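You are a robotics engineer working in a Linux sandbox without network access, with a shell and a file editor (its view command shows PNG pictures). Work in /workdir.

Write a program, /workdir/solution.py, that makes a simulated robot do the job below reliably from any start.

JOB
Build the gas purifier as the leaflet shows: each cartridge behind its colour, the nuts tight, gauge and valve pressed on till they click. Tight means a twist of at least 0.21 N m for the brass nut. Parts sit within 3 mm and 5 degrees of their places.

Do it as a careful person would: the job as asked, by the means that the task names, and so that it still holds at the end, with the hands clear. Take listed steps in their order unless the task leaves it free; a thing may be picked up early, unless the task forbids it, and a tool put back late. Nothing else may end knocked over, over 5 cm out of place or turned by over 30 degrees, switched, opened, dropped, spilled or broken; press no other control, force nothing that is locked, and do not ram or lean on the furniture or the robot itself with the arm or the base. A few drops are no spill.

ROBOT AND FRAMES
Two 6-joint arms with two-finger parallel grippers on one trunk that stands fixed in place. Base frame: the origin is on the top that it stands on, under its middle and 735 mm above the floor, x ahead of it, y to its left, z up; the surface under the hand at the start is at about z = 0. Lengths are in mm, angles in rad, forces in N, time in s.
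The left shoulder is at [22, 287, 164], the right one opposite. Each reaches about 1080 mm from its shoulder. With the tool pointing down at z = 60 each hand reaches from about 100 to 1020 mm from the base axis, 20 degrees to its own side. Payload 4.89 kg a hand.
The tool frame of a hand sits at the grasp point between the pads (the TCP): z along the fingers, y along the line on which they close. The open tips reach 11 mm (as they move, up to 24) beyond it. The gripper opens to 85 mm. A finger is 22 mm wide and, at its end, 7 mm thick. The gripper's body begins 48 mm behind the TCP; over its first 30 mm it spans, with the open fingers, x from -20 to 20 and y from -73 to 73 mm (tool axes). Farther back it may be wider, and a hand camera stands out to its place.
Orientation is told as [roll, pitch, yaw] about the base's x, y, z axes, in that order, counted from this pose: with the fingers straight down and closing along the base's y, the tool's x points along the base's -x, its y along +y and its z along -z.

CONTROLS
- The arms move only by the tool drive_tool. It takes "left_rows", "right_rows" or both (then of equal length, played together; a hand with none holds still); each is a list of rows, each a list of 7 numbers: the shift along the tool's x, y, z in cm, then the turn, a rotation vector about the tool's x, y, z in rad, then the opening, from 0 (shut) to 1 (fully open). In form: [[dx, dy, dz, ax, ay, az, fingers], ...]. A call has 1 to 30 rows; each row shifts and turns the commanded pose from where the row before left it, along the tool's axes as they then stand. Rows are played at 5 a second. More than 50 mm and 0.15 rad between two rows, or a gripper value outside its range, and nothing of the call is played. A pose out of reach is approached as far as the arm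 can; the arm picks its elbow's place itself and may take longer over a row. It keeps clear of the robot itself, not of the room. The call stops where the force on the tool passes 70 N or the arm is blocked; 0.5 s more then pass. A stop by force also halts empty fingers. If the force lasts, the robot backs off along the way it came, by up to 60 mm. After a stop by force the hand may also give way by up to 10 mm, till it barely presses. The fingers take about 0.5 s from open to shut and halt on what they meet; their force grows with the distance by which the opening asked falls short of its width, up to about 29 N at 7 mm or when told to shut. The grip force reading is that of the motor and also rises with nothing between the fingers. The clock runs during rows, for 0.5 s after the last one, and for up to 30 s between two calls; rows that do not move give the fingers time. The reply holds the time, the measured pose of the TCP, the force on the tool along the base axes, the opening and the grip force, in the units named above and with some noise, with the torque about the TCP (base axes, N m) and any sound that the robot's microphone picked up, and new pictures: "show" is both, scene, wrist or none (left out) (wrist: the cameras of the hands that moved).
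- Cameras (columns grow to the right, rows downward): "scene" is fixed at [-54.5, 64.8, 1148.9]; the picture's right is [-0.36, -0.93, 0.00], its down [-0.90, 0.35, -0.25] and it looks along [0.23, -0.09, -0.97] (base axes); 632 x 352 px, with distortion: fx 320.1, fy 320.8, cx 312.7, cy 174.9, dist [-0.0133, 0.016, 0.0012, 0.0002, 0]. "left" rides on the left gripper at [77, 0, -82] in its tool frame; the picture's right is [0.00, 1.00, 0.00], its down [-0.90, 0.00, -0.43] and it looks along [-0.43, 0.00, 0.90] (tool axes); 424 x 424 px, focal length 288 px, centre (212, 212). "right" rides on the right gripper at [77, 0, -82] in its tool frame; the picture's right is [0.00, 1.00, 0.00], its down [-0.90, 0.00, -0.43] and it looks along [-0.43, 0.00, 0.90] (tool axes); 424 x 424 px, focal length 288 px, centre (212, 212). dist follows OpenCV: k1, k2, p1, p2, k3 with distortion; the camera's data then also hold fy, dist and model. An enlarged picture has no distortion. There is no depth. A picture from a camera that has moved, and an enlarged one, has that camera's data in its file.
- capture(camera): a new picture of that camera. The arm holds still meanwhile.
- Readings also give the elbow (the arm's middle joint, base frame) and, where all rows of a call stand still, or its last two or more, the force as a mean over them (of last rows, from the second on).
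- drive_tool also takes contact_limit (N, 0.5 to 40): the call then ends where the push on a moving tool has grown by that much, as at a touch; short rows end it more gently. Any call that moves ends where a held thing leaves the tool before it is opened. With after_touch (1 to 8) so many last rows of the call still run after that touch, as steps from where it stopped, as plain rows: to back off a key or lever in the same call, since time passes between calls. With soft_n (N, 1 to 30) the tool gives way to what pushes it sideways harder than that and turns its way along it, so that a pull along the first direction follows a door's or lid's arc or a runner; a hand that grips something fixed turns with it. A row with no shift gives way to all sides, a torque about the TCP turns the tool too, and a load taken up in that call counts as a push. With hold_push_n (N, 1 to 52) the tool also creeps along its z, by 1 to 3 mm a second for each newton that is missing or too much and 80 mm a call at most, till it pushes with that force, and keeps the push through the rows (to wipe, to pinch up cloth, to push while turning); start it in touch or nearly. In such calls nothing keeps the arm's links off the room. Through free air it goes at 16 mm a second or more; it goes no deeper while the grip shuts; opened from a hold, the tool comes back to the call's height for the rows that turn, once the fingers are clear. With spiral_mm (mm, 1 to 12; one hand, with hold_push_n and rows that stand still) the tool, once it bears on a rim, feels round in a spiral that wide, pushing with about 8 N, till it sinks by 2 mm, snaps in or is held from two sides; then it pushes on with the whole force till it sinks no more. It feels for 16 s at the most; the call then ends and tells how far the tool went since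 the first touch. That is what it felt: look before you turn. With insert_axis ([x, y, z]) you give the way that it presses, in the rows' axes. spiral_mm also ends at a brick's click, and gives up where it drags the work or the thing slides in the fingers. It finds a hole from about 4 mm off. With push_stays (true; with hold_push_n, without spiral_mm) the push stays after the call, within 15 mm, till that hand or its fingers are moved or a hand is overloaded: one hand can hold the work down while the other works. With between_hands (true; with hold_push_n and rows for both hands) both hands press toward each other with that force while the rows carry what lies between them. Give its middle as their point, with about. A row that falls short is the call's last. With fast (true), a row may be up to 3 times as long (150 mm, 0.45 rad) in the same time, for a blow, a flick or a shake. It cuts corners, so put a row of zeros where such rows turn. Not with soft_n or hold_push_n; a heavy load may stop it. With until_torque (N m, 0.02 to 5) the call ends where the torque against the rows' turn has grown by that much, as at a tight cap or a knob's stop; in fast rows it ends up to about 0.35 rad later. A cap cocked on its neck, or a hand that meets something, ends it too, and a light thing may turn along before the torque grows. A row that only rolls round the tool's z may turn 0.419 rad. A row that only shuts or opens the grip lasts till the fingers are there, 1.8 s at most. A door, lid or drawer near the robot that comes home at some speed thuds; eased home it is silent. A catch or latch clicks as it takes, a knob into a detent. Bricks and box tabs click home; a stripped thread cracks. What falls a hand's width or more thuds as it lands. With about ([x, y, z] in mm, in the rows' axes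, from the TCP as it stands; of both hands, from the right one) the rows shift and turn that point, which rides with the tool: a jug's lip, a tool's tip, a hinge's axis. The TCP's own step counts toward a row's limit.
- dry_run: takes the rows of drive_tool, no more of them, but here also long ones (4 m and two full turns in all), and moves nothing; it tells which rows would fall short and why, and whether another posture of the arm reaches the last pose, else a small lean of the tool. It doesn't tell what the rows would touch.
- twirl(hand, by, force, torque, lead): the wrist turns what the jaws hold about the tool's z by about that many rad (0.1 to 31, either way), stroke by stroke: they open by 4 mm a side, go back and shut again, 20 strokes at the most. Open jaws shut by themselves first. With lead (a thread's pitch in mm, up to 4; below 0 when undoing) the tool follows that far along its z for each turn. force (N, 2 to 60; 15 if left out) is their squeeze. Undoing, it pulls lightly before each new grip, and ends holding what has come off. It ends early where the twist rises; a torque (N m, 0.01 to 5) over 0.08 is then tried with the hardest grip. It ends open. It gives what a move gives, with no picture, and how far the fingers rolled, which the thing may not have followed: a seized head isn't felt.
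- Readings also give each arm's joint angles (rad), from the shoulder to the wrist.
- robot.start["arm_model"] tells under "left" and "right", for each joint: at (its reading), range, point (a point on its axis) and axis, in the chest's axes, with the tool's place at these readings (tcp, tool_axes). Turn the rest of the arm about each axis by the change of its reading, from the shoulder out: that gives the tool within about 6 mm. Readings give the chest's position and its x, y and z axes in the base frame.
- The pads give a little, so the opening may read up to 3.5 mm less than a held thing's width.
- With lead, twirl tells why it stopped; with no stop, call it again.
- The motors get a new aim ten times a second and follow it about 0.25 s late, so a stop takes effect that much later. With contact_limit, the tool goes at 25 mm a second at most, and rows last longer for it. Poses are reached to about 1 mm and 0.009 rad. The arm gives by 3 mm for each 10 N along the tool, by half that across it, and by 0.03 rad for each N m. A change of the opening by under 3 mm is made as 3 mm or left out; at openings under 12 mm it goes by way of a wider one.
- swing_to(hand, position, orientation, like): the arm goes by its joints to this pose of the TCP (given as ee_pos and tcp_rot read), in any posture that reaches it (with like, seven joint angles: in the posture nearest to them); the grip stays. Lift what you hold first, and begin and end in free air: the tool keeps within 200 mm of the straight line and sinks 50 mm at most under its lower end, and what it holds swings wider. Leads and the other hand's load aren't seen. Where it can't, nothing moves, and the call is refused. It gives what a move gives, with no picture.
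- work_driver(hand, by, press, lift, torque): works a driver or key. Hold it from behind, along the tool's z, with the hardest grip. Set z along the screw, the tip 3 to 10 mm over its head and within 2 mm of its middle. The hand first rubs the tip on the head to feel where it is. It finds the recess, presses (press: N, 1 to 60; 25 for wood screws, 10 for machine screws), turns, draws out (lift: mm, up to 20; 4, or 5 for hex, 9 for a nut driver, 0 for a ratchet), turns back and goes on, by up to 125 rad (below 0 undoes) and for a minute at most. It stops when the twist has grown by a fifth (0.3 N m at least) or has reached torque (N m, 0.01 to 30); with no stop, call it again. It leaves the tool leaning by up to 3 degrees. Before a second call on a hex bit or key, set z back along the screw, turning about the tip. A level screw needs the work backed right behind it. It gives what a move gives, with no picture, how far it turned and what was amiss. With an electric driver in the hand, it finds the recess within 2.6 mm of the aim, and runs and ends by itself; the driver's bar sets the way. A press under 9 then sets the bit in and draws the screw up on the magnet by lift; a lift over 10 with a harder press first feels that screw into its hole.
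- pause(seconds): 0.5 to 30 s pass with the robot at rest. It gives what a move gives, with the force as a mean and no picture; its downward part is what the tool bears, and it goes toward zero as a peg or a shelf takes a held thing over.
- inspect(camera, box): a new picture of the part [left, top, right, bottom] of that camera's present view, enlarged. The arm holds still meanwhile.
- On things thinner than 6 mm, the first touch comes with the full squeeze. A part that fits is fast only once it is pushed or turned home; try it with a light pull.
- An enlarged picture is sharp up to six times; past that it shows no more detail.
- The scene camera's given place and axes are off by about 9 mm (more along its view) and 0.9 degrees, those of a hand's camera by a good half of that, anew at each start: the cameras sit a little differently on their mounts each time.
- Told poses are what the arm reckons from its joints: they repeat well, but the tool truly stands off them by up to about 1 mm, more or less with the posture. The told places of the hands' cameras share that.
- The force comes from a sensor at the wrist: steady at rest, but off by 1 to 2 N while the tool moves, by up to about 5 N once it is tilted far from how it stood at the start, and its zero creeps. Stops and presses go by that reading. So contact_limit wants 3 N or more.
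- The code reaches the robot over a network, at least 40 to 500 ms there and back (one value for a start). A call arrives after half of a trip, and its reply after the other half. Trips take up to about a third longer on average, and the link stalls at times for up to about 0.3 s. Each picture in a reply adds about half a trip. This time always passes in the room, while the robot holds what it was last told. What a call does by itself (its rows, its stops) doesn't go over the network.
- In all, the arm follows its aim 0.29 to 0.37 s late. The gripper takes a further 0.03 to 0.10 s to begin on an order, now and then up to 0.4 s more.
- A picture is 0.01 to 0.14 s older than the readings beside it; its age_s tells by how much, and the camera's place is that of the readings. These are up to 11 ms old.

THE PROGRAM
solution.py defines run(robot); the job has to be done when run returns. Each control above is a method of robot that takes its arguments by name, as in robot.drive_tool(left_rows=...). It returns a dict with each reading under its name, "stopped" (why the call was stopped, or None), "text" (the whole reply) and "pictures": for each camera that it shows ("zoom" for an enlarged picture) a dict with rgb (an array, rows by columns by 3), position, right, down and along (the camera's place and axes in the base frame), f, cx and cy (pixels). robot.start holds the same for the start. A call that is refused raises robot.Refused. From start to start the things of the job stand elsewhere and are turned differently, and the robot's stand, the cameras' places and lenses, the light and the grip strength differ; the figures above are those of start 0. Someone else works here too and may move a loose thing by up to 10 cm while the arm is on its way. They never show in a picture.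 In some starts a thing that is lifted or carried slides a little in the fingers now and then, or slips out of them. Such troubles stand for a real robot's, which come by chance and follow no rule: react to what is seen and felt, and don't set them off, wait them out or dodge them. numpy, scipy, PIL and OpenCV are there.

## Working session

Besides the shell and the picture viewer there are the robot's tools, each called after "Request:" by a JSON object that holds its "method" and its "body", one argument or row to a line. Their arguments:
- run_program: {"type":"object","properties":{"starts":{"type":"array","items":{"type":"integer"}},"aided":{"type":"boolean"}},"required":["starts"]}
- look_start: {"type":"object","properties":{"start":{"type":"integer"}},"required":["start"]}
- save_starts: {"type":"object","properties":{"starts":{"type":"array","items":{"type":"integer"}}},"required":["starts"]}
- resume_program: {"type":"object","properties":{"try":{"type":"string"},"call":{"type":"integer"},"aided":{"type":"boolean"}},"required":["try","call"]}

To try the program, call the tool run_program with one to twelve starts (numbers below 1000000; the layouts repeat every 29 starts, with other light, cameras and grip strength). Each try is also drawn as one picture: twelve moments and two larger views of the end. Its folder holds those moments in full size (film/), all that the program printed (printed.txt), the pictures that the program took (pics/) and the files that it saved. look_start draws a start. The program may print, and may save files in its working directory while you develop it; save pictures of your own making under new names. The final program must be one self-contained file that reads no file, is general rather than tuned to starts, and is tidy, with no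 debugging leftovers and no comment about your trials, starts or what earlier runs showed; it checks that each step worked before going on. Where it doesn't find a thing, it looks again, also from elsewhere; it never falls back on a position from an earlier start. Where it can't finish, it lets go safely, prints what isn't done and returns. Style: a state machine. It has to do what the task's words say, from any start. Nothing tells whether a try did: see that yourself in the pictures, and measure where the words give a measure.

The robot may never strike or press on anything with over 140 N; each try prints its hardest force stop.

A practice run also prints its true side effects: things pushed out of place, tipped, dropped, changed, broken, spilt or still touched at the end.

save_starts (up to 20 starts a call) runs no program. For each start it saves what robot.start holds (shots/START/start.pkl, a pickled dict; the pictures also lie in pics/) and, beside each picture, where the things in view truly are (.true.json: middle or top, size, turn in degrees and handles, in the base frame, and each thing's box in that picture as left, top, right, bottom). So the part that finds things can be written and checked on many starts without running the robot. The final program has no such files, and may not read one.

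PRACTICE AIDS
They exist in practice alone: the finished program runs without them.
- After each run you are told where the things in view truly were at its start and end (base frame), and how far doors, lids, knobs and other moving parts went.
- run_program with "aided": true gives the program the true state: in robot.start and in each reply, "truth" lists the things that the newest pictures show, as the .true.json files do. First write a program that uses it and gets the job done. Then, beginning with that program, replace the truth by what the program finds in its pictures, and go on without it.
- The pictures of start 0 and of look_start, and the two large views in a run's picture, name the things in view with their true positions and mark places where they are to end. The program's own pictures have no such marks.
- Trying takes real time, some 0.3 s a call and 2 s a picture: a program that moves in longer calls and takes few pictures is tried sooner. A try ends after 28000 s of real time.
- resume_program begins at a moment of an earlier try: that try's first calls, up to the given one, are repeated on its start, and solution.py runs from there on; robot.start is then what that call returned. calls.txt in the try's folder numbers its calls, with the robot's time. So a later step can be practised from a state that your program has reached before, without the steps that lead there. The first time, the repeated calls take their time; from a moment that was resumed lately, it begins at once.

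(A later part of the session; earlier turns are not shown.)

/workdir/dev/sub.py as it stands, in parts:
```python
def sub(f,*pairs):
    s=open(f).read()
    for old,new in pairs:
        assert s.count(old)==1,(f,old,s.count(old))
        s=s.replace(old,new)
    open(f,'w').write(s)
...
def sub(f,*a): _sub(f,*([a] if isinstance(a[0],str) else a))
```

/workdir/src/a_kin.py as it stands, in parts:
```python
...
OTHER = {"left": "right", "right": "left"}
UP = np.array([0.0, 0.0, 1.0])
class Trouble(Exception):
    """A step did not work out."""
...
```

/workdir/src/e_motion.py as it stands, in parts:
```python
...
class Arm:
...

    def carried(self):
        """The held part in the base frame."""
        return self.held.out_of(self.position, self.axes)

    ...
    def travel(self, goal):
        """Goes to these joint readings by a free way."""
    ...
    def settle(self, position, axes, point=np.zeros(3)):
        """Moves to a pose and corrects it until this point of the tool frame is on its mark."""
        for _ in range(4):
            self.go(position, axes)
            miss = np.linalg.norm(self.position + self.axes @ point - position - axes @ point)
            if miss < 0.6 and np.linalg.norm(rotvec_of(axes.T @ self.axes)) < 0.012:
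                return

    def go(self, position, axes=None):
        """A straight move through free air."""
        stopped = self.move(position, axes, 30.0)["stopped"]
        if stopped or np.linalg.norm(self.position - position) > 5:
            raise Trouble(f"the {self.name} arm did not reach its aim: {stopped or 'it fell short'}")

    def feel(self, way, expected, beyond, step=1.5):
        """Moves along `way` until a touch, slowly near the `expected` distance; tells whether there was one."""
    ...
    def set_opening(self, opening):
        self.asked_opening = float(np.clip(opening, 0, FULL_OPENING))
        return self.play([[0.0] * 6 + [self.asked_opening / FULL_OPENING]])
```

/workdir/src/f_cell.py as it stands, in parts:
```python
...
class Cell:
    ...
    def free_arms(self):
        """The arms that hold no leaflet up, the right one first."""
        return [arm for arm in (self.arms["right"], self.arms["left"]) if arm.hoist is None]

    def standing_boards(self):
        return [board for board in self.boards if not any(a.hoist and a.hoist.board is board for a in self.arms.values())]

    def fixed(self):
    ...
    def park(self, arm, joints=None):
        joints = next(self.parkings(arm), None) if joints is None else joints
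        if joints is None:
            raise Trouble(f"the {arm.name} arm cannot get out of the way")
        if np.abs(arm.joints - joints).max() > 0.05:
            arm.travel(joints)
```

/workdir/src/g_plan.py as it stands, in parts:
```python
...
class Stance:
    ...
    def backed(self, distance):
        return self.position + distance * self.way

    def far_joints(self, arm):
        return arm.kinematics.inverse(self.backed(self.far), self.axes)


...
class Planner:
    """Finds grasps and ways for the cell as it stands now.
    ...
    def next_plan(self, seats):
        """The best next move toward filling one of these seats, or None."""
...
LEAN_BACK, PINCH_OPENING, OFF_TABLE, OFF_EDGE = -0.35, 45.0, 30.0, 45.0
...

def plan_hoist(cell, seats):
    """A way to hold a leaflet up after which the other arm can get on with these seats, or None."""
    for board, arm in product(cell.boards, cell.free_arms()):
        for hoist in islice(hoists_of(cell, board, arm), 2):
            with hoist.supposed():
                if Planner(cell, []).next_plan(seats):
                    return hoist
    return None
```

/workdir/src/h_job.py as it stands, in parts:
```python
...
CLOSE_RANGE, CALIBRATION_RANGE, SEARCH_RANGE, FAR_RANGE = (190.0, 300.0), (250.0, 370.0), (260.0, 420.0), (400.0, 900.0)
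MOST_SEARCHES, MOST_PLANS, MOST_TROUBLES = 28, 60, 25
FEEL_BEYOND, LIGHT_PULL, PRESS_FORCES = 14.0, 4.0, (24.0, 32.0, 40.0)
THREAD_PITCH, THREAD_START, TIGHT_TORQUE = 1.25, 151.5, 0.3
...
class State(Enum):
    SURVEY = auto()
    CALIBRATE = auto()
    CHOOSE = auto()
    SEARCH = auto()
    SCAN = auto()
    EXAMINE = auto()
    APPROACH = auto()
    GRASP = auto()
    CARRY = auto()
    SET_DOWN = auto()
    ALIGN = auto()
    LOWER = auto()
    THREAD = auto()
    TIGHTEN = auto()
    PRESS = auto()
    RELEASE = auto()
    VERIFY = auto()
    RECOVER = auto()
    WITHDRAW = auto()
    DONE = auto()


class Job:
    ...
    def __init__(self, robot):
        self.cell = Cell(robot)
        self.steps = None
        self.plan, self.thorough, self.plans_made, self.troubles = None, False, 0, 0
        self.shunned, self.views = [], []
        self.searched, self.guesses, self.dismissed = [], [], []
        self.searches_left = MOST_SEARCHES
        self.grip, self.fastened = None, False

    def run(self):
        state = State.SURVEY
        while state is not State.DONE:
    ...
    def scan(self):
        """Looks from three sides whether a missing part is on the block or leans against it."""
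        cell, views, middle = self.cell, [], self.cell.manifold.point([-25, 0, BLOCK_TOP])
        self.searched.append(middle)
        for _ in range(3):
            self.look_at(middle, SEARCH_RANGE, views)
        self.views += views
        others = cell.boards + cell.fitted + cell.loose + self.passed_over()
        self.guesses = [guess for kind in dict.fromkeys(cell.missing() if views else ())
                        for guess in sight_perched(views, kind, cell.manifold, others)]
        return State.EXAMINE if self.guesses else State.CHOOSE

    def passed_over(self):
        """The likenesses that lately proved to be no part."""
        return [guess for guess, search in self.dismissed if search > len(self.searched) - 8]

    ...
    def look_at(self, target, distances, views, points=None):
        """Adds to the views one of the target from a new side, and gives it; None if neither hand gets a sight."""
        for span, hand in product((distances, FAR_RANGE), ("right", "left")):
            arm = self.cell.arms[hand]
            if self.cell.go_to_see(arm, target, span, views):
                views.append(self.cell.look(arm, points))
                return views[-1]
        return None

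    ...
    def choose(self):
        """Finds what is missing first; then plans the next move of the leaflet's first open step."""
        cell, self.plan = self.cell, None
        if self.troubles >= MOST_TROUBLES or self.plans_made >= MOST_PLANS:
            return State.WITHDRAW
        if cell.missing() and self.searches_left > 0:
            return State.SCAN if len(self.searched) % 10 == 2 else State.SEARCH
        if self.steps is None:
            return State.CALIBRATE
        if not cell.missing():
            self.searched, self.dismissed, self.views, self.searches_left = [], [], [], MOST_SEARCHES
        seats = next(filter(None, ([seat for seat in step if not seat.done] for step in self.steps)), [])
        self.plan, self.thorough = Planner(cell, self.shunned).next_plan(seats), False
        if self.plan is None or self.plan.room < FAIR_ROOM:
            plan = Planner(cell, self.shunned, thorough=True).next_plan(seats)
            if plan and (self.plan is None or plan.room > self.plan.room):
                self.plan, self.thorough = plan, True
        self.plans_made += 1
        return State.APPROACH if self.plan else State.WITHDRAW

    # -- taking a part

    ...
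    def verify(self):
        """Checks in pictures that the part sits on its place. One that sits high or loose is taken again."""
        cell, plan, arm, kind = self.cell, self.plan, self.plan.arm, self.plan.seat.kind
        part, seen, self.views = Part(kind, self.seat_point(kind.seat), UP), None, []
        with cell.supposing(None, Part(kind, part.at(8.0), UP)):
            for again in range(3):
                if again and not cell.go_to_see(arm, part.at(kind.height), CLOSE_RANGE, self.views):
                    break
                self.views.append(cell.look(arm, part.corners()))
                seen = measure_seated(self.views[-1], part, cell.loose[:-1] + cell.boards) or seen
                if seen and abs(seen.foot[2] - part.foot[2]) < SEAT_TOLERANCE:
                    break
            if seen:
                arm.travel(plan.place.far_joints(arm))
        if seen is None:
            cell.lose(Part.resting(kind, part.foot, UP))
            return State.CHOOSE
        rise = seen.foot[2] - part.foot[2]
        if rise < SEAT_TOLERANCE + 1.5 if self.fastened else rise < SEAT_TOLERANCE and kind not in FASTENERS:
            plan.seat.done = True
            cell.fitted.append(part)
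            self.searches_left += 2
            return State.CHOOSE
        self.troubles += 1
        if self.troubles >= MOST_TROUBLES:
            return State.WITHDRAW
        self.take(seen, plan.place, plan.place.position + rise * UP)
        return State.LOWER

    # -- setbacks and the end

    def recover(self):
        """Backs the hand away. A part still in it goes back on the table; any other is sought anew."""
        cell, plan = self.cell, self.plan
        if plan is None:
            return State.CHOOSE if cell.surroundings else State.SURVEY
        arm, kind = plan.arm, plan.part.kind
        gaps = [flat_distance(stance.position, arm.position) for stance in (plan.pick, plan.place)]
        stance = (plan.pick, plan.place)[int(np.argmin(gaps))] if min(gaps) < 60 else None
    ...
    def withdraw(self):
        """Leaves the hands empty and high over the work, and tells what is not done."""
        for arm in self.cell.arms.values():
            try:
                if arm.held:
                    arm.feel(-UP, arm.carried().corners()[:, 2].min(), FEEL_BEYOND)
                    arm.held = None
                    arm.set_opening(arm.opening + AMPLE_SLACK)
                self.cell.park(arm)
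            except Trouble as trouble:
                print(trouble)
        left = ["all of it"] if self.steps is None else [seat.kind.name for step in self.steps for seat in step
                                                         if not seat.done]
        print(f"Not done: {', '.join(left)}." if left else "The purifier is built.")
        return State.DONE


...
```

```bash
cd /workdir && cat > /tmp/e1.py <<'EOF'
exec(open('dev/sub.py').read())
sub('src/h_job.py',
("""MOST_SEARCHES, MOST_PLANS, MOST_TROUBLES = 28, 60, 25
""","""MOST_SEARCHES, MOST_PLANS, MOST_TROUBLES, MOST_HOISTS = 28, 60, 25, 3
"""),
("""    VERIFY = auto()
""","""    VERIFY = auto()
    LIFT_LEAFLET = auto()
    RETURN_LEAFLET = auto()
"""),
("""        self.grip, self.fastened = None, False

    def run""","""        self.grip, self.fastened = None, False
        self.hoist, self.hoists_left = None, MOST_HOISTS

    def run"""),
("""        others = cell.boards + cell.fitted + cell.loose + self.passed_over()
""","""        others = cell.standing_boards() + cell.fitted + cell.loose + self.passed_over()
"""),
("""        for span, hand in product((distances, FAR_RANGE), ("right", "left")):
            arm = self.cell.arms[hand]
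""","""        for span, arm in product((distances, FAR_RANGE), self.cell.free_arms()):
"""),
("""        return State.APPROACH if self.plan else State.WITHDRAW

""","""        if self.plan:
            return State.APPROACH
        if self.hoist and self.hoist.arm.hoist:
            return State.RETURN_LEAFLET
        self.hoist = plan_hoist(cell, self.shunned, seats) if seats and self.hoists_left else None
        return State.LIFT_LEAFLET if self.hoist else State.WITHDRAW

"""),
("cell.loose[:-1] + cell.boards) or seen","cell.loose[:-1] + cell.standing_boards()) or seen"),
("""    # -- setbacks and the end
""","""    # -- a leaflet in the way

    def lift_leaflet(self):
        \"\"\"Takes the leaflet by its top edge and holds it up, out of the other arm's way.\"\"\"
        arm, pinch = self.hoist.arm, self.hoist.pinch
        self.hoists_left -= 1
        self.cell.park(self.cell.arms[OTHER[arm.name]], self.hoist.parking)
        arm.set_opening(pinch.opening)
        arm.travel(pinch.far_joints(arm))
        if not arm.feel(-pinch.way, pinch.far, 0.0, 3.0):
            arm.set_opening(0)
        if not arm.grips_card():
            self.let_leaflet_go()
            raise Trouble("the fingers did not shut on the leaflet")
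        arm.hoist = self.hoist
        arm.go(pinch.position + OFF_TABLE * UP)
        arm.travel(self.hoist.aloft)
        return State.CHOOSE

    def return_leaflet(self):
        \"\"\"Stands the leaflet back where it was.\"\"\"
        arm, pinch = self.hoist.arm, self.hoist.pinch
        if not arm.grips_card():
            arm.hoist, self.troubles = None, MOST_TROUBLES
            raise Trouble("the leaflet slipped out of the fingers")
        self.cell.park(self.cell.arms[OTHER[arm.name]], self.hoist.parking)
        arm.travel(self.hoist.raised)
        arm.settle(pinch.position + OFF_TABLE * UP, pinch.axes)
        if not arm.feel(-UP, OFF_TABLE, FEEL_BEYOND):
            raise Trouble("the leaflet did not come to rest on the table")
        self.let_leaflet_go()
        return State.CHOOSE

    def let_leaflet_go(self):
        arm, pinch = self.hoist.arm, self.hoist.pinch
        arm.hoist = None
        arm.set_opening(pinch.opening)
        arm.go(pinch.backed(pinch.far))

    # -- setbacks and the end
"""),
("""        for arm in self.cell.arms.values():
            try:
                if arm.held:
""","""        for arm in sorted(self.cell.arms.values(), key=lambda arm: arm.hoist is not None):
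            try:
                if arm.hoist:
                    self.return_leaflet()
                if arm.held:
"""))
sub('src/g_plan.py',
("def plan_hoist(cell, seats):","def plan_hoist(cell, shunned, seats):"),
("if Planner(cell, []).next_plan(seats):","if Planner(cell, shunned).next_plan(seats):"))
sub('src/e_motion.py',
("""    def carried(self):""","""    def grips_card(self):
        return 1.2 < self.opening < 6.0

    def carried(self):"""))
sub('src/f_cell.py',
("""        return [board for board in self.boards if not any(a.hoist and a.hoist.board is board for a in self.arms.values())]
""","""        aloft = [arm.hoist.board for arm in self.arms.values() if arm.hoist]
        return [board for board in self.boards if board not in aloft]
"""))
EOF
python3 /tmp/e1.py; sed -i 's/plan_hoist(c, *seats)/plan_hoist(c,[],seats)/; s/plan_hoist(cell, *seats)/plan_hoist(cell,[],seats)/' dev/t_leaf4.py; cat dev/t_leaf4.py; cat dev/rec.py dev/full.py; cat mk.sh; ls tries 2>/dev/null | tail -3; ls
```

```text
exec(open('dev/t_relay.py').read().split("if sys.argv[0]")[0])
R=rec('035_start23');c=cell_at(R,1);m=c.manifold
c.loose=[p for p in c.loose if p.kind not in TALL_PARTS]
c.fitted=[Part(k,m.point([*r,k.seat]),UP) for r in RODS for k in (SLEEVE,CARTRIDGES['blue'])]
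setq(c,'left',parked(.3));setq(c,'right',parked(.6))
seats=[Seat(LID,r) for r in RODS];t=time.time()
p=Planner(c,[]).next_plan(seats);print(p and (p.arm.name,p.part.foot,p.room,p.seat),time.time()-t)
l=min(c.loose,key=lambda q:flat_distance(q.foot,(578,412)));c.loose.remove(l);c.fitted.append(Part(LID,m.point([*RODS[0],123]),UP));seats=seats[1:]
p=Planner(c,[]).next_plan(seats);print(p and (p.arm.name,p.part.foot,p.room,p.seat),time.time()-t)
for h in islice(hoists_of(c,c.boards[0],c.arms['right']),4):
    with h.supposed():
        legs=h.arm.route(h.aloft,h.raised,other_joints=h.parking);Q=np.vstack(legs)
        print(h.parking.round(2),h.pinch.position.round(),h.pinch.room,h.aloft.round(2),[len(l) for l in legs],h.arm.clearance(Q,other_joints=h.parking)[::3].round(),time.time()-t)
h=plan_hoist(c,[],seats);print(h and (h.arm.name,h.aloft),time.time()-t)
if h:
    h.arm.hoist=h;setq(c,'right',h.aloft,3);setq(c,'left',h.parking)
    for part in list(c.loose):
        if part.kind is LID: s=Seat(LID,RODS[1])
        else: s=Seat(part.kind,{GAUGE:GAUGE_PORT,VALVE:RELIEF_PORT}.get(part.kind,RODS[0]))
        print(part.kind.name,part.foot.round(),chain(c,part,s))
import pickle,time,traceback,resource
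SHOTS=[];TAG=[''];NC=[0];TRUTH={};STATES=[]
_log=open('log.txt','w')
def LOG(*a): print(*a,file=_log,flush=True)
def R(x,n=1): return np.round(np.array(x,float),n).tolist()
_call=Cell.call
def _rec(s,name,**kw):
    r=_call(s,name,**kw);NC[0]+=1
    ex=[l for l in r['text'].split('\n') if not l.startswith(('t:','left_','right_','chest','truth','taken','head pan','hardest','stops so','stopped')) and 'joints allow' not in l]
    if name in('capture','inspect'):
        p=dict(list(r['pictures'].values())[0]);arm=s.arms[kw['camera']]
        p.update(tag=TAG[0],call=NC[0],cam=kw['camera'],read={k:v for k,v in s.readings.items() if k.startswith(('left','right'))},truth=r.get('truth'),t=s.readings['t'],err=arm.mount_error.copy(),held=arm.held and (arm.held.kind.name,arm.held.foot.copy(),arm.held.axis.copy()))
        p['rgb']=cv2.imencode('.png',np.asarray(p['rgb'],np.uint8))[1]
        SHOTS.append(p);TRUTH['last']=r.get('truth')
    elif ex or (r['stopped'] and 'as much as was asked' not in r['stopped']): LOG('    ',NC[0],name,r.get('t'),(r['stopped'] or '')[:160],ex)
    return r
Cell.call=_rec
def P(p): return None if p is None else f"{p.kind.name.split()[0] if p.kind.name.split()[0] not in('brass','relief') else p.kind.name.split()[1]}{R(p.foot)}{'' if p.axis[2]>.9999 else R(p.axis,3)}"
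def snapshot(j):
    c=j.cell;m=c.manifold;pp=lambda L:[(p.kind.name,p.foot.copy(),p.axis.copy()) for p in L]
    return dict(call=NC[0],read={k:v for k,v in c.readings.items() if k.startswith(('left','right','t')) and k not in('text','truth')},loose=pp(c.loose),fitted=pp(c.fitted),lost=pp(c.lost),boards=[dict(vars(b)) for b in c.boards],man=m and (m.values.copy(),{h:v.copy() for h,v in m.by_hand.items()}),
      err={h:a.mount_error.copy() for h,a in c.arms.items()},work=list(c.work_places),outposts=list(c.outposts),bare=None if c.bare_table is None else c.bare_table.astype(np.float16),steps=j.steps and [[(s.kind.name,s.spot,s.done) for s in st] for st in j.steps],shunned=list(j.shunned),floor=c.floor)
def _wrap(name):
    f=getattr(Job,name)
    def g(j):
        TAG[0]=name;t=time.process_time();n=NC[0];t0=j.cell.readings['t'];ns=len(SHOTS);nl=len(j.cell.loose)
        if name=='choose': STATES.append(snapshot(j))
        try: r=f(j)
        except Trouble as e:
            LOG(f'{n} t{t0:.0f} {name} TROUBLE {e}');raise
        c=j.cell;pl=j.plan;x=''
        if name=='survey': x=f"views {len(j.views)} man {R(c.manifold.values,2)} boards {[(R(b.place[:2],0),R(b.yaw,2)) for b in c.boards]} "+' '.join(P(p) for p in c.loose)+f' missing {[k.name for k in c.missing()]}'
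        if name=='calibrate': x=f"{[R(v,3) for v in c.manifold.by_hand.values()]} {[s.kind.name for s in j.steps[0]]}"
        if name in('search','scan'): x=f"target {R(j.searched[-1],0)} guesses {[P(g) for g in j.guesses]} missing {[k.name for k in c.missing()]}"
        if name=='examine': x=f"found {P(c.loose[-1])} {near_truth(c.loose[-1])}" if len(c.loose)>nl else f'dismissed {P(j.dismissed[-1][0])} {near_truth(j.dismissed[-1][0])}'
        if name=='choose' and pl: x=f"#{len(STATES)-1} {P(pl.part)} {pl.arm.name} park {pl.parking[0]:.2f} pick z{R(pl.pick.axes[:,2],2)} r{pl.pick.room:.0f}/{pl.place.room:.0f} -> {pl.seat.spot if pl.seat else P(pl.hold.out_of(pl.place.position,pl.place.axes))}"
        if name=='approach': x=P(pl.part)+(f' lost {[P(p) for p in c.lost]}' if r is State.CHOOSE else '')
        if name in('grasp','carry'): x=f"{P(pl.arm.held)} open {pl.arm.opening:.1f}"
        if name in('lower','press','thread'): x=f"{P(pl.arm.carried())} F{R(pl.arm.reading('force'))}"
        LOG(f'{n} t{t0:.0f} s{ns} {name}>{r.name} cpu{time.process_time()-t:.0f} {x}');return r
    setattr(Job,name,g)
for _s in State:
    if _s is not State.DONE: _wrap(_s.name.lower())
def near_truth(p):
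    T=[t for t in TRUTH.get('last') or [] if p.kind.name.split()[-1] in t['name'] and 'centre' in t]
    t=min(T,key=lambda t:np.linalg.norm(np.array(t['centre'])-p.middle),default=None)
    return '' if t is None else f"err {R(p.middle-t['centre'])} tilt {t.get('tilt')}"
_fp=fit_part;SH=[0]
def fit_part(*a):
    r=_fp(*a);SH[0]=r[1];return r
def _logged(name):
    f=globals()[name]
    def g(view,part,*a):
        r=f(view,part,*a);LOG('      ',f's{len(SHOTS)-1}',name,'None' if r is None else f"d{R(r.foot-part.foot)} ax{R(r.axis-part.axis,3)}",f'sh{SH[0]:.2f}',near_truth(part),'|',near_truth(r) if r else '');return r
    globals()[name]=g
for _n in('measure_resting','measure_seated'): _logged(_n)
_gm=Grip.measure
def _m(g,v):
    r=_gm(g,v);a,b=g.held.out_of(v.tool_place,v.tool_axes),r and r.out_of(v.tool_place,v.tool_axes)
    LOG('      ',f's{len(SHOTS)-1}','measure_held','None' if r is None else f"d{R(b.middle-a.middle)} ax{R(b.axis-a.axis,3)}",'sh1.0',near_truth(a),'|',near_truth(b) if r else '');return r
Grip.measure=_m
_feel=Arm.feel
def _f(a,*k):
    r=_feel(a,*k)
    if a.held: LOG('       feel',r,P(a.carried()),R(a.reading('force')))
    return r
Arm.feel=_f
_run=run
def run(robot):
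    try: _run(robot)
    except Exception: print(traceback.format_exc()[-1500:]);LOG(traceback.format_exc())
    finally: LOG('rss',resource.getrusage(0).ru_maxrss//1024,'cpu',int(time.process_time()));pickle.dump(dict(shots=SHOTS,states=STATES,start={k:v for k,v in robot.start.items() if k not in('pictures',)}),open('rec.pkl','wb'))

#!/bin/sh
cd /workdir && cat src/*.py dev/rec.py dev/$1.py > solution.py && python3 -m py_compile solution.py
__pycache__
dev
mk.sh
pics
runs
shots
solution.py
src
start0
v
```

```bash
cd /workdir && ./mk.sh full && python3 dev/t_leaf4.py 2>&1 | tail -12
```

```text
 40.] 16.662096738815308
[ 0.3  -0.35  0.5   0.15  1.57  0.  ] [213. 312. 258.] 20.0 [ 0.    0.    1.05  1.1   2.1  -2.79] [3, 23, 49] [26. 17. 23. 14. 40. 40. 40. 40. 40. 40. 40. 40. 40. 40. 40. 40. 40. 40.
 40. 40. 40. 40. 40. 40. 40.] 17.08503246307373
('right', array([-0.55      ,  0.        ,  1.05      ,  1.10214578,  2.09780308,
        0.3482573 ])) 18.6299889087677
brass nut [663. 201.   0.] (['fit r28 0s'], True)
lid [905. 406.   0.] (['fit r33 0s'], True)
lid [580. 579.   0.] (['fit r33 0s'], True)
brass nut [751. 197.   0.] (['fit r33 0s'], True)
brass nut [847. 313.   0.] (['fit r33 0s'], True)
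gauge [624. 354.   0.] (['fit r16 0s'], True)
relief valve [694. 470.  12.] (['l r33 [700.0, 460.0] z1.0 0s', 'fit r20 0s'], True)
```

Request:
{"method": "run_program", "body": {
  "starts": [226,255,284,228,232,244,242,239,250,256],
  "aided": true
}}

```text
start 226: the program ran to its end; ended at 1399 s after 557 calls; force stops 0; side effects: sb leaflet was pushed out of place; picture: runs/041_start226/film.png
truly, at the start (base frame, mm): drying cartridge middle [220.0, 6.0, 42.0], turned 22.0 degrees; column sleeve middle [368.0, -251.0, 50.0], turned -8.0 degrees; column lid middle [578.0, 412.0, 11.0], turned 152.0 degrees; oxygen cartridge middle [250.0, -179.0, 42.0], turned -82.0 degrees; column sleeve middle [534.0, 13.0, 50.0], turned 102.0 degrees; column lid middle [582.0, 581.0, 11.0], turned 39.0 degrees; carbon cartridge middle [292.0, 17.0, 42.0], turned 77.0 degrees; column sleeve middle [388.0, -104.0, 50.0], turned 82.0 degrees; column lid middle [908.0, 406.0, 11.0], turned 32.0 degrees; brass nut middle [663.0, 201.0, 9.0], turned 82.0 degrees; brass nut middle [751.0, 197.0, 9.0], turned -170.0 degrees; brass nut middle [847.0, 314.0, 9.0], turned 28.0 degrees; pressure gauge middle [625.0, 355.0, 18.0], turned 44.0 degrees; relief valve middle [695.0, 450.0, 14.0], turned 80.0 degrees; purifier leaflet middle [279.0, 334.0, 133.0], turned 53.0 degrees
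truly, at the end (base frame, mm): drying cartridge middle [414.0, 138.0, 80.0], turned 22.0 degrees; column sleeve middle [414.0, 137.0, 80.0], turned 37.0 degrees; column lid middle [414.0, 137.0, 133.0], turned -88.0 degrees; oxygen cartridge middle [471.0, 193.0, 80.0], turned -67.0 degrees; column sleeve middle [528.0, 251.0, 80.0], turned 114.0 degrees; column lid middle [472.0, 194.0, 133.0], turned -6.0 degrees; carbon cartridge middle [527.0, 250.0, 80.0], turned 77.0 degrees; column sleeve middle [471.0, 194.0, 80.0], turned 96.0 degrees; column lid middle [528.0, 250.0, 133.0], turned 31.0 degrees; brass nut middle [528.0, 250.0, 152.0], turned 76.0 degrees; brass nut middle [471.0, 194.0, 152.0], turned 134.0 degrees; brass nut middle [414.0, 137.0, 152.0], turned -55.0 degrees; pressure gauge middle [488.0, 120.0, 53.0], turned 163.0 degrees; relief valve middle [545.0, 177.0, 55.0], turned 22.0 degrees
lift_leaflet: the right arm finds no free way
approach: the right arm finds no free way
set_down: the relief valve slipped out of the fingers
return_leaflet: the left arm falls short of its aim
return_leaflet: the left arm falls short of its aim
the left arm cannot get out of the way
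The purifier is built.

start 255: the program ran to its end; ended at 1412 s after 522 calls; force stops 0; side effects: none; picture: runs/041_start255/film.png
truly, at the start (base frame, mm): drying cartridge middle [220.0, 6.0, 42.0], turned 22.0 degrees; column sleeve middle [368.0, -251.0, 50.0], turned -8.0 degrees; column lid middle [578.0, 412.0, 11.0], turned 152.0 degrees; oxygen cartridge middle [250.0, -179.0, 42.0], turned -82.0 degrees; column sleeve middle [534.0, 13.0, 50.0], turned 102.0 degrees; column lid middle [582.0, 581.0, 11.0], turned 39.0 degrees; carbon cartridge middle [292.0, 17.0, 42.0], turned 77.0 degrees; column sleeve middle [388.0, -104.0, 50.0], turned 82.0 degrees; column lid middle [908.0, 406.0, 11.0], turned 32.0 degrees; brass nut middle [663.0, 201.0, 9.0], turned 82.0 degrees; brass nut middle [751.0, 197.0, 9.0], turned -170.0 degrees; brass nut middle [847.0, 314.0, 9.0], turned 28.0 degrees; pressure gauge middle [625.0, 355.0, 18.0], turned 44.0 degrees; relief valve middle [695.0, 450.0, 14.0], turned 80.0 degrees; purifier leaflet middle [279.0, 334.0, 133.0], turned 53.0 degrees
truly, at the end (base frame, mm): drying cartridge middle [414.0, 137.0, 80.0], turned 23.0 degrees; column sleeve middle [414.0, 136.0, 80.0], turned 37.0 degrees; column lid middle [415.0, 137.0, 133.0], turned -88.0 degrees; oxygen cartridge middle [472.0, 194.0, 80.0], turned -82.0 degrees; column sleeve middle [528.0, 250.0, 80.0], turned 117.0 degrees; column lid middle [527.0, 250.0, 133.0], turned 9.0 degrees; carbon cartridge middle [528.0, 250.0, 80.0], turned 77.0 degrees; column sleeve middle [470.0, 193.0, 80.0], turned 97.0 degrees; column lid middle [471.0, 194.0, 133.0], turned 47.0 degrees; brass nut middle [528.0, 250.0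, 152.0], turned 76.0 degrees; brass nut middle [471.0, 194.0, 152.0], turned 124.0 degrees; brass nut middle [414.0, 137.0, 152.0], turned -49.0 degrees; pressure gauge middle [488.0, 120.0, 53.0], turned 163.0 degrees; relief valve middle [545.0, 177.0, 55.0], turned -122.0 degrees
return_leaflet: the left arm falls short of its aim
the left arm cannot get out of the way
The purifier is built.

start 284: the program ran to its end; ended at 543 s after 268 calls; force stops 0; side effects: gp leaflet is still touched; picture: runs/041_start284/film.png
truly, at the start (base frame, mm): drying cartridge middle [220.0, 6.0, 42.0], turned 22.0 degrees; column lid middle [578.0, 412.0, 11.0], turned 152.0 degrees; oxygen cartridge middle [250.0, -179.0, 42.0], turned -82.0 degrees; column sleeve middle [534.0, 13.0, 50.0], turned 102.0 degrees; column lid middle [582.0, 581.0, 11.0], turned 39.0 degrees; carbon cartridge middle [292.0, 17.0, 42.0], turned 77.0 degrees; column sleeve middle [388.0, -104.0, 50.0], turned 82.0 degrees; column lid middle [908.0, 406.0, 11.0], turned 32.0 degrees; brass nut middle [663.0, 201.0, 9.0], turned 82.0 degrees; brass nut middle [751.0, 197.0, 9.0], turned -170.0 degrees; brass nut middle [847.0, 314.0, 9.0], turned 28.0 degrees; pressure gauge middle [625.0, 355.0, 18.0], turned 44.0 degrees; relief valve middle [695.0, 450.0, 14.0], turned 80.0 degrees; purifier leaflet middle [279.0, 334.0, 133.0], turned 53.0 degrees
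truly, at the end (base frame, mm): drying cartridge middle [415.0, 137.0, 80.0], turned 13.0 degrees; column sleeve middle [414.0, 137.0, 80.0], turned 37.0 degrees; column lid middle [414.0, 137.0, 134.0], turned -83.0 degrees; oxygen cartridge middle [472.0, 193.0, 80.0], turned -68.0 degrees; column sleeve middle [528.0, 250.0, 80.0], turned 116.0 degrees; column lid middle [582.0, 581.0, 11.0], turned 39.0 degrees; carbon cartridge middle [527.0, 250.0, 80.0], turned 77.0 degrees; column sleeve middle [472.0, 194.0, 80.0], turned 96.0 degrees; column lid middle [908.0, 406.0, 11.0], turned 32.0 degrees; brass nut middle [663.0, 201.0, 9.0], turned 82.0 degrees; brass nut middle [751.0, 197.0, 9.0], turned -170.0 degrees; brass nut middle [847.0, 314.0, 9.0], turned 28.0 degrees; pressure gauge middle [625.0, 355.0, 18.0], turned 44.0 degrees; relief valve middle [695.0, 450.0, 14.0], turned 80.0 degrees; purifier leaflet middle [279.0, 331.0, 163.0], turned 53.0 degrees
lift_leaflet: the right arm finds no free way
approach: the right arm finds no free way
approach: the right arm finds no free way
approach: the right arm finds no free way
approach: the right arm finds no free way
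approach: the right arm finds no free way
approach: the right arm finds no free way
approach: the right arm finds no free way
approach: the right arm finds no free way
approach: the right arm finds no free way
approach: the right arm finds no free way
approach: the right arm finds no free way
approach: the right arm finds no free way
approach: the right arm finds no free way
approach: the right arm finds no free way
approach: the right arm finds no free way
approach: the right arm finds no free way
approach: the right arm finds no free way
approach: the right arm finds no free way
approach: the right arm finds no free way
approach: the right arm finds no free way
approach: the right arm finds no free way
approach: the right arm finds no free way
approach: the right arm finds no free way
approach: the right arm finds no free way
the left arm cannot get out of the way
the left arm falls short of its aim
Not done: lid, lid, brass nut, brass nut, brass nut, relief valve, gauge.

start 228: the program ran to its end; ended at 1299 s after 548 calls; force stops 0; side effects: none; picture: runs/041_start228/film.png
truly, at the start (base frame, mm): drying cartridge middle [345.0, 135.0, 42.0], turned -52.0 degrees; column sleeve middle [85.0, 175.0, 50.0], turned 69.0 degrees; column lid middle [118.0, -92.0, 11.0], turned 72.0 degrees; oxygen cartridge middle [324.0, 286.0, 42.0], turned 137.0 degrees; column sleeve middle [154.0, 8.0, 50.0], turned -149.0 degrees; column lid middle [46.0, -252.0, 11.0], turned -32.0 degrees; carbon cartridge middle [280.0, 209.0, 42.0], turned -105.0 degrees; column sleeve middle [156.0, 153.0, 50.0], turned 93.0 degrees; column lid middle [485.0, -452.0, 11.0], turned -31.0 degrees; brass nut middle [173.0, -236.0, 9.0], turned -63.0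 degrees; brass nut middle [226.0, -321.0, 9.0], turned -139.0 degrees; brass nut middle [225.0, -423.0, 9.0], turned -122.0 degrees; pressure gauge middle [323.0, -327.0, 18.0], turned -70.0 degrees; relief valve middle [467.0, -320.0, 20.0], turned -71.0 degrees; purifier leaflet middle [566.0, -20.0, 133.0], turned -94.0 degrees; pellet case middle [620.0, -470.0, 9.0], turned -8.0 degrees
truly, at the end (base frame, mm): drying cartridge middle [304.0, 10.0, 80.0], turned -68.0 degrees; column sleeve middle [305.0, -150.0, 80.0], turned 39.0 degrees; column lid middle [305.0, 10.0, 133.0], turned 27.0 degrees; oxygen cartridge middle [304.0, -71.0, 80.0], turned 107.0 degrees; column sleeve middle [303.0, -70.0, 80.0], turned -119.0 degrees; column lid middle [304.0, -71.0, 133.0], turned -31.0 degrees; carbon cartridge middle [305.0, -150.0, 80.0], turned -135.0 degrees; column sleeve middle [305.0, 10.0, 80.0], turned 123.0 degrees; column lid middle [304.0, -150.0, 133.0], turned 29.0 degrees; brass nut middle [304.0, -70.0, 152.0], turned -92.0 degrees; brass nut middle [304.0, -150.0, 152.0], turned -180.0 degrees; brass nut middle [304.0, 10.0, 152.0], turned -114.0 degrees; pressure gauge middle [240.0, -30.0, 53.0], turned -70.0 degrees; relief valve middle [240.0, -110.0, 55.0], turned -56.0 degrees
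The purifier is built.

start 232: the program ran to its end; ended at 1597 s after 626 calls; force stops 0; side effects: none; picture: runs/041_start232/film.png
truly, at the start (base frame, mm): drying cartridge middle [266.0, 184.0, 42.0], turned -132.0 degrees; column sleeve middle [516.0, 293.0, 50.0], turned 25.0 degrees; column lid middle [433.0, -536.0, 11.0], turned 67.0 degrees; oxygen cartridge middle [121.0, 237.0, 42.0], turned -73.0 degrees; column sleeve middle [77.0, 89.0, 50.0], turned -27.0 degrees; column lid middle [277.0, -545.0, 11.0], turned 103.0 degrees; carbon cartridge middle [182.0, 70.0, 42.0], turned -54.0 degrees; column sleeve middle [340.0, 82.0, 50.0], turned -40.0 degrees; column lid middle [49.0, -283.0, 11.0], turned -49.0 degrees; brass nut middle [144.0, -283.0, 9.0], turned -87.0 degrees; brass nut middle [237.0, -331.0, 9.0], turned 163.0 degrees; pressure gauge middle [410.0, -311.0, 18.0], turned 53.0 degrees; purifier leaflet middle [593.0, -102.0, 133.0], turned -90.0 degrees
truly, at the end (base frame, mm): drying cartridge middle [304.0, -41.0, 80.0], turned -162.0 degrees; column sleeve middle [305.0, -120.0, 80.0], turned 39.0 degrees; column lid middle [305.0, -120.0, 133.0], turned 66.0 degrees; oxygen cartridge middle [304.0, -121.0, 80.0], turned -133.0 degrees; column sleeve middle [304.0, -200.0, 80.0], turned -58.0 degrees; column lid middle [304.0, -200.0, 133.0], turned -91.0 degrees; carbon cartridge middle [305.0, -200.0, 80.0], turned -130.0 degrees; column sleeve middle [303.0, -40.0, 80.0], turned -40.0 degrees; column lid middle [303.0, -40.0, 133.0], turned 139.0 degrees; brass nut middle [304.0, -120.0, 152.0], turned 142.0 degrees; brass nut middle [304.0, -200.0, 152.0], turned 121.0 degrees;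 brass nut middle [304.0, -40.0, 152.0], turned 151.0 degrees; pressure gauge middle [240.0, -80.0, 53.0], turned 49.0 degrees; relief valve middle [240.0, -160.0, 55.0], turned -34.0 degrees
truly, parts that move: brown sample box lid flap turns from 90 (shut) to 0 (open) degrees: 0 at the start, 0 to 0 on the way, 0 at the end; brown sample box lid turns from 90 (shut) to 0 (open) degrees: 0 at the start, 0 to 0 on the way, 0 at the end; brown sample box right lid wing turns from 90 (shut) to 0 (open) degrees: 0 at the start, 0 to 0 on the way, 0 at the end
grasp: the lid slipped out of the fingers
grasp: the brass nut slipped out of the fingers
The purifier is built.

start 244: the program ran to its end; ended at 1597 s after 615 calls; force stops 0; side effects: none; picture: runs/041_start244/film.png
truly, at the start (base frame, mm): drying cartridge middle [122.0, 209.0, 42.0], turned -53.0 degrees; column sleeve middle [186.0, -26.0, 50.0], turned 102.0 degrees; column lid middle [75.0, -118.0, 11.0], turned -104.0 degrees; oxygen cartridge middle [251.0, 311.0, 42.0], turned -51.0 degrees; column sleeve middle [319.0, 307.0, 50.0], turned 172.0 degrees; column lid middle [288.0, -502.0, 11.0], turned 80.0 degrees; carbon cartridge middle [298.0, 189.0, 42.0], turned -143.0 degrees; column sleeve middle [100.0, 133.0, 50.0], turned -160.0 degrees; column lid middle [409.0, -70.0, 11.0], turned -76.0 degrees; brass nut middle [218.0, -255.0, 9.0], turned -31.0 degrees; brass nut middle [181.0, -372.0, 9.0], turned -94.0 degrees; brass nut middle [299.0, -413.0, 9.0], turned 41.0 degrees; pressure gauge middle [312.0, -259.0, 18.0], turned -53.0 degrees; relief valve middle [379.0, -338.0, 20.0], turned -68.0 degrees; purifier leaflet middle [583.0, -62.0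, 133.0], turned -84.0 degrees
truly, at the end (base frame, mm): drying cartridge middle [303.0, 10.0, 80.0], turned -124.0 degrees; column sleeve middle [304.0, -71.0, 80.0], turned 102.0 degrees; column lid middle [304.0, 10.0, 133.0], turned -148.0 degrees; oxygen cartridge middle [304.0, -71.0, 80.0], turned -21.0 degrees; column sleeve middle [304.0, 10.0, 80.0], turned 157.0 degrees; column lid middle [304.0, -150.0, 133.0], turned -175.0 degrees; carbon cartridge middle [305.0, -150.0, 80.0], turned -173.0 degrees; column sleeve middle [305.0, -150.0, 80.0], turned 170.0 degrees; column lid middle [305.0, -70.0, 133.0], turned -167.0 degrees; brass nut middle [304.0, -150.0, 152.0], turned -83.0 degrees; brass nut middle [304.0, -70.0, 152.0], turned 22.0 degrees; brass nut middle [304.0, 10.0, 152.0], turned 38.0 degrees; pressure gauge middle [240.0, -30.0, 53.0], turned -116.0 degrees; relief valve middle [240.0, -110.0, 55.0], turned -48.0 degrees
truly, parts that move: brown sample box lid flap turns from 90 (shut) to 0 (open) degrees: 0 at the start, 0 to 0 on the way, 0 at the end
carry: the drying cartridge has shifted in the fingers
The purifier is built.

start 242: the program ran to its end; ended at 1406 s after 546 calls; force stops 0; side effects: none; picture: runs/041_start242/film.png
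truly, at the start (base frame, mm): drying cartridge middle [167.0, 219.0, 42.0], turned -122.0 degrees; column sleeve middle [125.0, -114.0, 50.0], turned 137.0 degrees; column lid middle [435.0, -414.0, 11.0], turned 16.0 degrees; oxygen cartridge middle [297.0, 309.0, 42.0], turned -59.0 degrees; column sleeve middle [99.0, 100.0, 50.0], turned -67.0 degrees; column lid middle [324.0, -424.0, 11.0], turned -139.0 degrees; carbon cartridge middle [111.0, 17.0, 42.0], turned -61.0 degrees; column sleeve middle [416.0, 336.0, 50.0], turned 165.0 degrees; column lid middle [45.0, -246.0, 11.0], turned 20.0 degrees; brass nut middle [142.0, -230.0, 9.0], turned 163.0 degrees; brass nut middle [272.0, -331.0, 9.0], turned -79.0 degrees; brass nut middle [206.0, -335.0, 9.0], turned -156.0 degrees; pressure gauge middle [484.0, -274.0, 18.0], turned -136.0 degrees; relief valve middle [342.0, -347.0, 20.0], turned -56.0 degrees; purifier leaflet middle [546.0, 39.0, 133.0], turned -101.0 degrees
truly, at the end (base frame, mm): drying cartridge middle [304.0, 10.0, 80.0], turned 164.0 degrees; column sleeve middle [305.0, -70.0, 80.0], turned 138.0 degrees; column lid middle [304.0, -70.0, 133.0], turned 91.0 degrees; oxygen cartridge middle [304.0, -70.0, 80.0], turned -104.0 degrees; column sleeve middle [304.0, -151.0, 80.0], turned -97.0 degrees; column lid middle [304.0, -151.0, 133.0], turned -19.0 degrees; carbon cartridge middle [305.0, -150.0, 80.0], turned 0.0 degrees; column sleeve middle [304.0, 10.0, 80.0], turned 151.0 degrees; column lid middle [304.0, 9.0, 133.0], turned -25.0 degrees; brass nut middle [304.0, 10.0, 152.0], turned 113.0 degrees; brass nut middle [304.0, -150.0, 152.0], turned -97.0 degrees; brass nut middle [304.0, -70.0, 152.0], turned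 -155.0 degrees; pressure gauge middle [240.0, -30.0, 53.0], turned -136.0 degrees; relief valve middle [240.0, -110.0, 55.0], turned -42.0 degrees
The purifier is built.

start 239: the program ran to its end; ended at 1685 s after 635 calls; force stops 0; side effects: none; picture: runs/041_start239/film.png
truly, at the start (base frame, mm): drying cartridge middle [357.0, 244.0, 42.0], turned -52.0 degrees; column sleeve middle [185.0, -126.0, 50.0], turned -37.0 degrees; column lid middle [314.0, -439.0, 11.0], turned 116.0 degrees; oxygen cartridge middle [224.0, 259.0, 42.0], turned 30.0 degrees; column sleeve middle [164.0, 90.0, 50.0], turned 41.0 degrees; column lid middle [304.0, -352.0, 11.0], turned -53.0 degrees; carbon cartridge middle [255.0, 84.0, 42.0], turned -5.0 degrees; column sleeve middle [412.0, 168.0, 50.0], turned -9.0 degrees; column lid middle [394.0, -192.0, 11.0], turned 101.0 degrees; brass nut middle [171.0, -262.0, 9.0], turned -15.0 degrees; brass nut middle [238.0, -344.0, 9.0], turned -99.0 degrees; brass nut middle [149.0, -313.0, 9.0], turned -98.0 degrees; pressure gauge middle [361.0, -274.0, 18.0], turned 167.0 degrees; relief valve middle [472.0, -359.0, 14.0], turned 45.0 degrees; purifier leaflet middle [578.0, -81.0, 133.0], turned -89.0 degrees
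truly, at the end (base frame, mm): drying cartridge middle [304.0, 9.0, 80.0], turned -82.0 degrees; column sleeve middle [303.0, 10.0, 80.0], turned -37.0 degrees; column lid middle [304.0, 10.0, 133.0], turned 53.0 degrees; oxygen cartridge middle [303.0, -70.0, 80.0], turned 0.0 degrees; column sleeve middle [305.0, -150.0, 80.0], turned 26.0 degrees; column lid middle [304.0, -69.0, 133.0], turned -71.0 degrees; carbon cartridge middle [303.0, -151.0, 80.0], turned -141.0 degrees; column sleeve middle [304.0, -70.0, 80.0], turned 6.0 degrees; column lid middle [305.0, -150.0, 133.0], turned 11.0 degrees; brass nut middle [304.0, -70.0, 152.0], turned 65.0 degrees; brass nut middle [304.0, 10.0, 152.0], turned -127.0 degrees; brass nut middle [304.0, -150.0, 152.0], turned 129.0 degrees; pressure gauge middle [240.0, -30.0, 53.0], turned -177.0 degrees; relief valve middle [240.0, -110.0, 55.0], turned 91.0 degrees
grasp: the brass nut slipped out of the fingers
The purifier is built.

start 250: the program ran to its end; ended at 1681 s after 574 calls; force stops 0; side effects: none; picture: runs/041_start250/film.png
truly, at the start (base frame, mm): drying cartridge middle [225.0, 262.0, 42.0], turned -52.0 degrees; column sleeve middle [175.0, -76.0, 50.0], turned -137.0 degrees; column lid middle [365.0, -241.0, 11.0], turned 39.0 degrees; oxygen cartridge middle [285.0, 355.0, 42.0], turned 175.0 degrees; column sleeve middle [83.0, -65.0, 50.0], turned 159.0 degrees; column lid middle [231.0, -407.0, 11.0], turned -114.0 degrees; carbon cartridge middle [307.0, 124.0, 42.0], turned 18.0 degrees; column sleeve middle [436.0, 156.0, 50.0], turned 114.0 degrees; column lid middle [158.0, -314.0, 11.0], turned -23.0 degrees; brass nut middle [177.0, -192.0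, 9.0], turned -62.0 degrees; brass nut middle [126.0, -210.0, 9.0], turned -96.0 degrees; brass nut middle [309.0, -431.0, 9.0], turned -74.0 degrees; pressure gauge middle [287.0, -315.0, 18.0], turned -91.0 degrees; relief valve middle [415.0, -393.0, 14.0], turned -45.0 degrees; purifier leaflet middle [555.0, -119.0, 133.0], turned -87.0 degrees
truly, at the end (base frame, mm): drying cartridge middle [303.0, 9.0, 80.0], turned -82.0 degrees; column sleeve middle [304.0, -69.0, 80.0], turned -122.0 degrees; column lid middle [304.0, 10.0, 133.0], turned -36.0 degrees; oxygen cartridge middle [303.0, -71.0, 80.0], turned 145.0 degrees; column sleeve middle [303.0, 10.0, 80.0], turned 84.0 degrees; column lid middle [304.0, -149.0, 133.0], turned 155.0 degrees; carbon cartridge middle [304.0, -150.0, 80.0], turned 3.0 degrees; column sleeve middle [305.0, -150.0, 80.0], turned 114.0 degrees; column lid middle [304.0, -70.0, 133.0], turned -23.0 degrees; brass nut middle [304.0, -150.0, 152.0], turned -96.0 degrees; brass nut middle [304.0, -70.0, 152.0], turned -145.0 degrees; brass nut middle [304.0, 10.0, 152.0], turned -23.0 degrees; pressure gauge middle [240.0, -30.0, 53.0], turned -91.0 degrees; relief valve middle [240.0, -110.0, 55.0], turned 60.0 degrees
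The purifier is built.

start 256: the program ran to its end; ended at 1509 s after 569 calls; force stops 0; side effects: none; picture: runs/041_start256/film.png
truly, at the start (base frame, mm): drying cartridge middle [179.0, 80.0, 42.0], turned -75.0 degrees; column sleeve middle [312.0, 190.0, 50.0], turned 31.0 degrees; column lid middle [355.0, -458.0, 11.0], turned -3.0 degrees; oxygen cartridge middle [92.0, 167.0, 42.0], turned -118.0 degrees; column sleeve middle [357.0, 1.0, 50.0], turned 102.0 degrees; column lid middle [328.0, -223.0, 11.0], turned 77.0 degrees; carbon cartridge middle [82.0, -179.0, 42.0], turned -103.0 degrees; column sleeve middle [245.0, -2.0, 50.0], turned -146.0 degrees; column lid middle [368.0, -328.0, 11.0], turned -84.0 degrees; brass nut middle [291.0, -395.0, 9.0], turned -121.0 degrees; brass nut middle [215.0, -424.0, 9.0], turned -99.0 degrees; brass nut middle [164.0, -522.0, 9.0], turned -79.0 degrees; pressure gauge middle [453.0, -387.0, 18.0], turned -91.0 degrees; relief valve middle [363.0, -528.0, 20.0], turned -111.0 degrees; purifier leaflet middle [531.0, -115.0, 133.0], turned -86.0 degrees
truly, at the end (base frame, mm): drying cartridge middle [254.0, -140.0, 80.0], turned -105.0 degrees; column sleeve middle [254.0, -140.0, 80.0], turned 15.0 degrees; column lid middle [254.0, -300.0, 133.0], turned 102.0 degrees; oxygen cartridge middle [254.0, -220.0, 80.0], turned -163.0 degrees; column sleeve middle [254.0, -300.0, 80.0], turned 117.0 degrees; column lid middle [254.0, -139.0, 133.0], turned -59.0 degrees; carbon cartridge middle [253.0, -301.0, 80.0], turned -163.0 degrees; column sleeve middle [253.0, -220.0, 80.0], turned -146.0 degrees; column lid middle [254.0, -220.0, 133.0], turned -54.0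 degrees; brass nut middle [254.0, -140.0, 152.0], turned 40.0 degrees; brass nut middle [254.0, -300.0, 152.0], turned -145.0 degrees; brass nut middle [254.0, -220.0, 152.0], turned -37.0 degrees; pressure gauge middle [190.0, -180.0, 53.0], turned -121.0 degrees; relief valve middle [190.0, -260.0, 55.0], turned 55.0 degrees
truly, parts that move: brown sample box lid flap turns from 90 (shut) to 0 (open) degrees: 0 at the start, 0 to 0 on the way, 0 at the end; brown sample box right lid wing turns from 90 (shut) to 0 (open) degrees: 0 at the start, 0 to 0 on the way, 0 at the end
The purifier is built.
```

```bash
cd /workdir && for s in 226 255 284; do echo == $s; grep -n "leaflet\|TROUBLE\|survey\|withdraw\|fell short\|short" runs/041_start$s/log.txt | cut -c1-330 | head -24; done
```

```text
== 226
1:0 t0 s0 survey>CHOOSE cpu45 views 15 man [469.84, 193.19, 2.36] boards [([353.0, 279.0], 2.49)] sleeve[533.8, 13.3, 0.0] lid[576.5, 411.8, 0.0] carbon[290.5, 16.5, 0.0] nut[663.3, 201.4, 0.0] oxygen[248.0, -180.0, 0.0] lid[905.0, 404.2, 0.0] lid[580.0, 580.2, 0.0] nut[751.3, 196.7, 0.0] sleeve[386.2, -104.5, 0.0] nut[846.1, 31
108:249 t465 lift_leaflet TROUBLE the right arm finds no free way
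111:255 t507 approach TROUBLE the right arm finds no free way
226:473 t1262 set_down TROUBLE the relief valve slipped out of the fingers
257:542 t1363 return_leaflet TROUBLE the left arm falls short of its aim
260:545 t1370 return_leaflet TROUBLE the left arm falls short of its aim
263:548 t1373 s130 return_leaflet>CHOOSE cpu0 
265:556 t1394 s130 withdraw>DONE cpu0 
== 255
1:0 t0 s0 survey>CHOOSE cpu47 views 15 man [470.89, 192.9, 2.36] boards [([348.0, 272.0], 2.5)] sleeve[534.7, 12.3, 0.0] lid[576.0, 409.2, 0.0] carbon[292.0, 16.5, 0.0] oxygen[250.0, -180.0, 0.0] nut[664.7, 200.0, 0.0] sleeve[388.3, -103.5, 0.0] nut[751.3, 196.0, 0.0] drying[220.0, 4.5, 0.0] lid[580.9, 579.5, 0.0] gauge[624.0, 3
103:245 t464 s73 lift_leaflet>CHOOSE cpu1 
234:508 t1377 return_leaflet TROUBLE the left arm falls short of its aim
237:511 t1384 s119 return_leaflet>CHOOSE cpu1 
239:521 t1407 s119 withdraw>DONE cpu0 
== 284
1:0 t0 s0 survey>CHOOSE cpu46 views 15 man [470.3, 192.99, 2.36] boards [([348.0, 272.0], 2.5)] sleeve[533.8, 13.3, 0.0] lid[575.6, 410.6, 0.0] carbon[292.0, 16.5, 0.0] nut[663.3, 200.7, 0.0] lid[580.5, 578.6, 0.0] oxygen[248.0, -180.0, 0.0] nut[750.6, 196.7, 0.0] drying[220.0, 6.0, 0.0] sleeve[387.7, -103.2, 0.0] lid[905.2, 404
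106:234 t452 lift_leaflet TROUBLE the right arm finds no free way
109:241 t496 approach TROUBLE the right arm finds no free way
112:242 t498 approach TROUBLE the right arm finds no free way
115:243 t500 approach TROUBLE the right arm finds no free way
118:244 t502 approach TROUBLE the right arm finds no free way
121:245 t503 approach TROUBLE the right arm finds no free way
124:246 t505 approach TROUBLE the right arm finds no free way
127:247 t506 approach TROUBLE the right arm finds no free way
130:248 t508 approach TROUBLE the right arm finds no free way
133:249 t510 approach TROUBLE the right arm finds no free way
136:250 t511 approach TROUBLE the right arm finds no free way
139:251 t513 approach TROUBLE the right arm finds no free way
142:252 t514 approach TROUBLE the right arm finds no free way
145:253 t516 approach TROUBLE the right arm finds no free way
148:254 t518 approach TROUBLE the right arm finds no free way
151:255 t520 approach TROUBLE the right arm finds no free way
154:256 t522 approach TROUBLE the right arm finds no free way
157:257 t524 approach TROUBLE the right arm finds no free way
160:258 t526 approach TROUBLE the right arm finds no free way
163:259 t528 approach TROUBLE the right arm finds no free way
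166:260 t530 approach TROUBLE the right arm finds no free way
169:261 t531 approach TROUBLE the right arm finds no free way
172:262 t533 approach TROUBLE the right arm finds no free way
```

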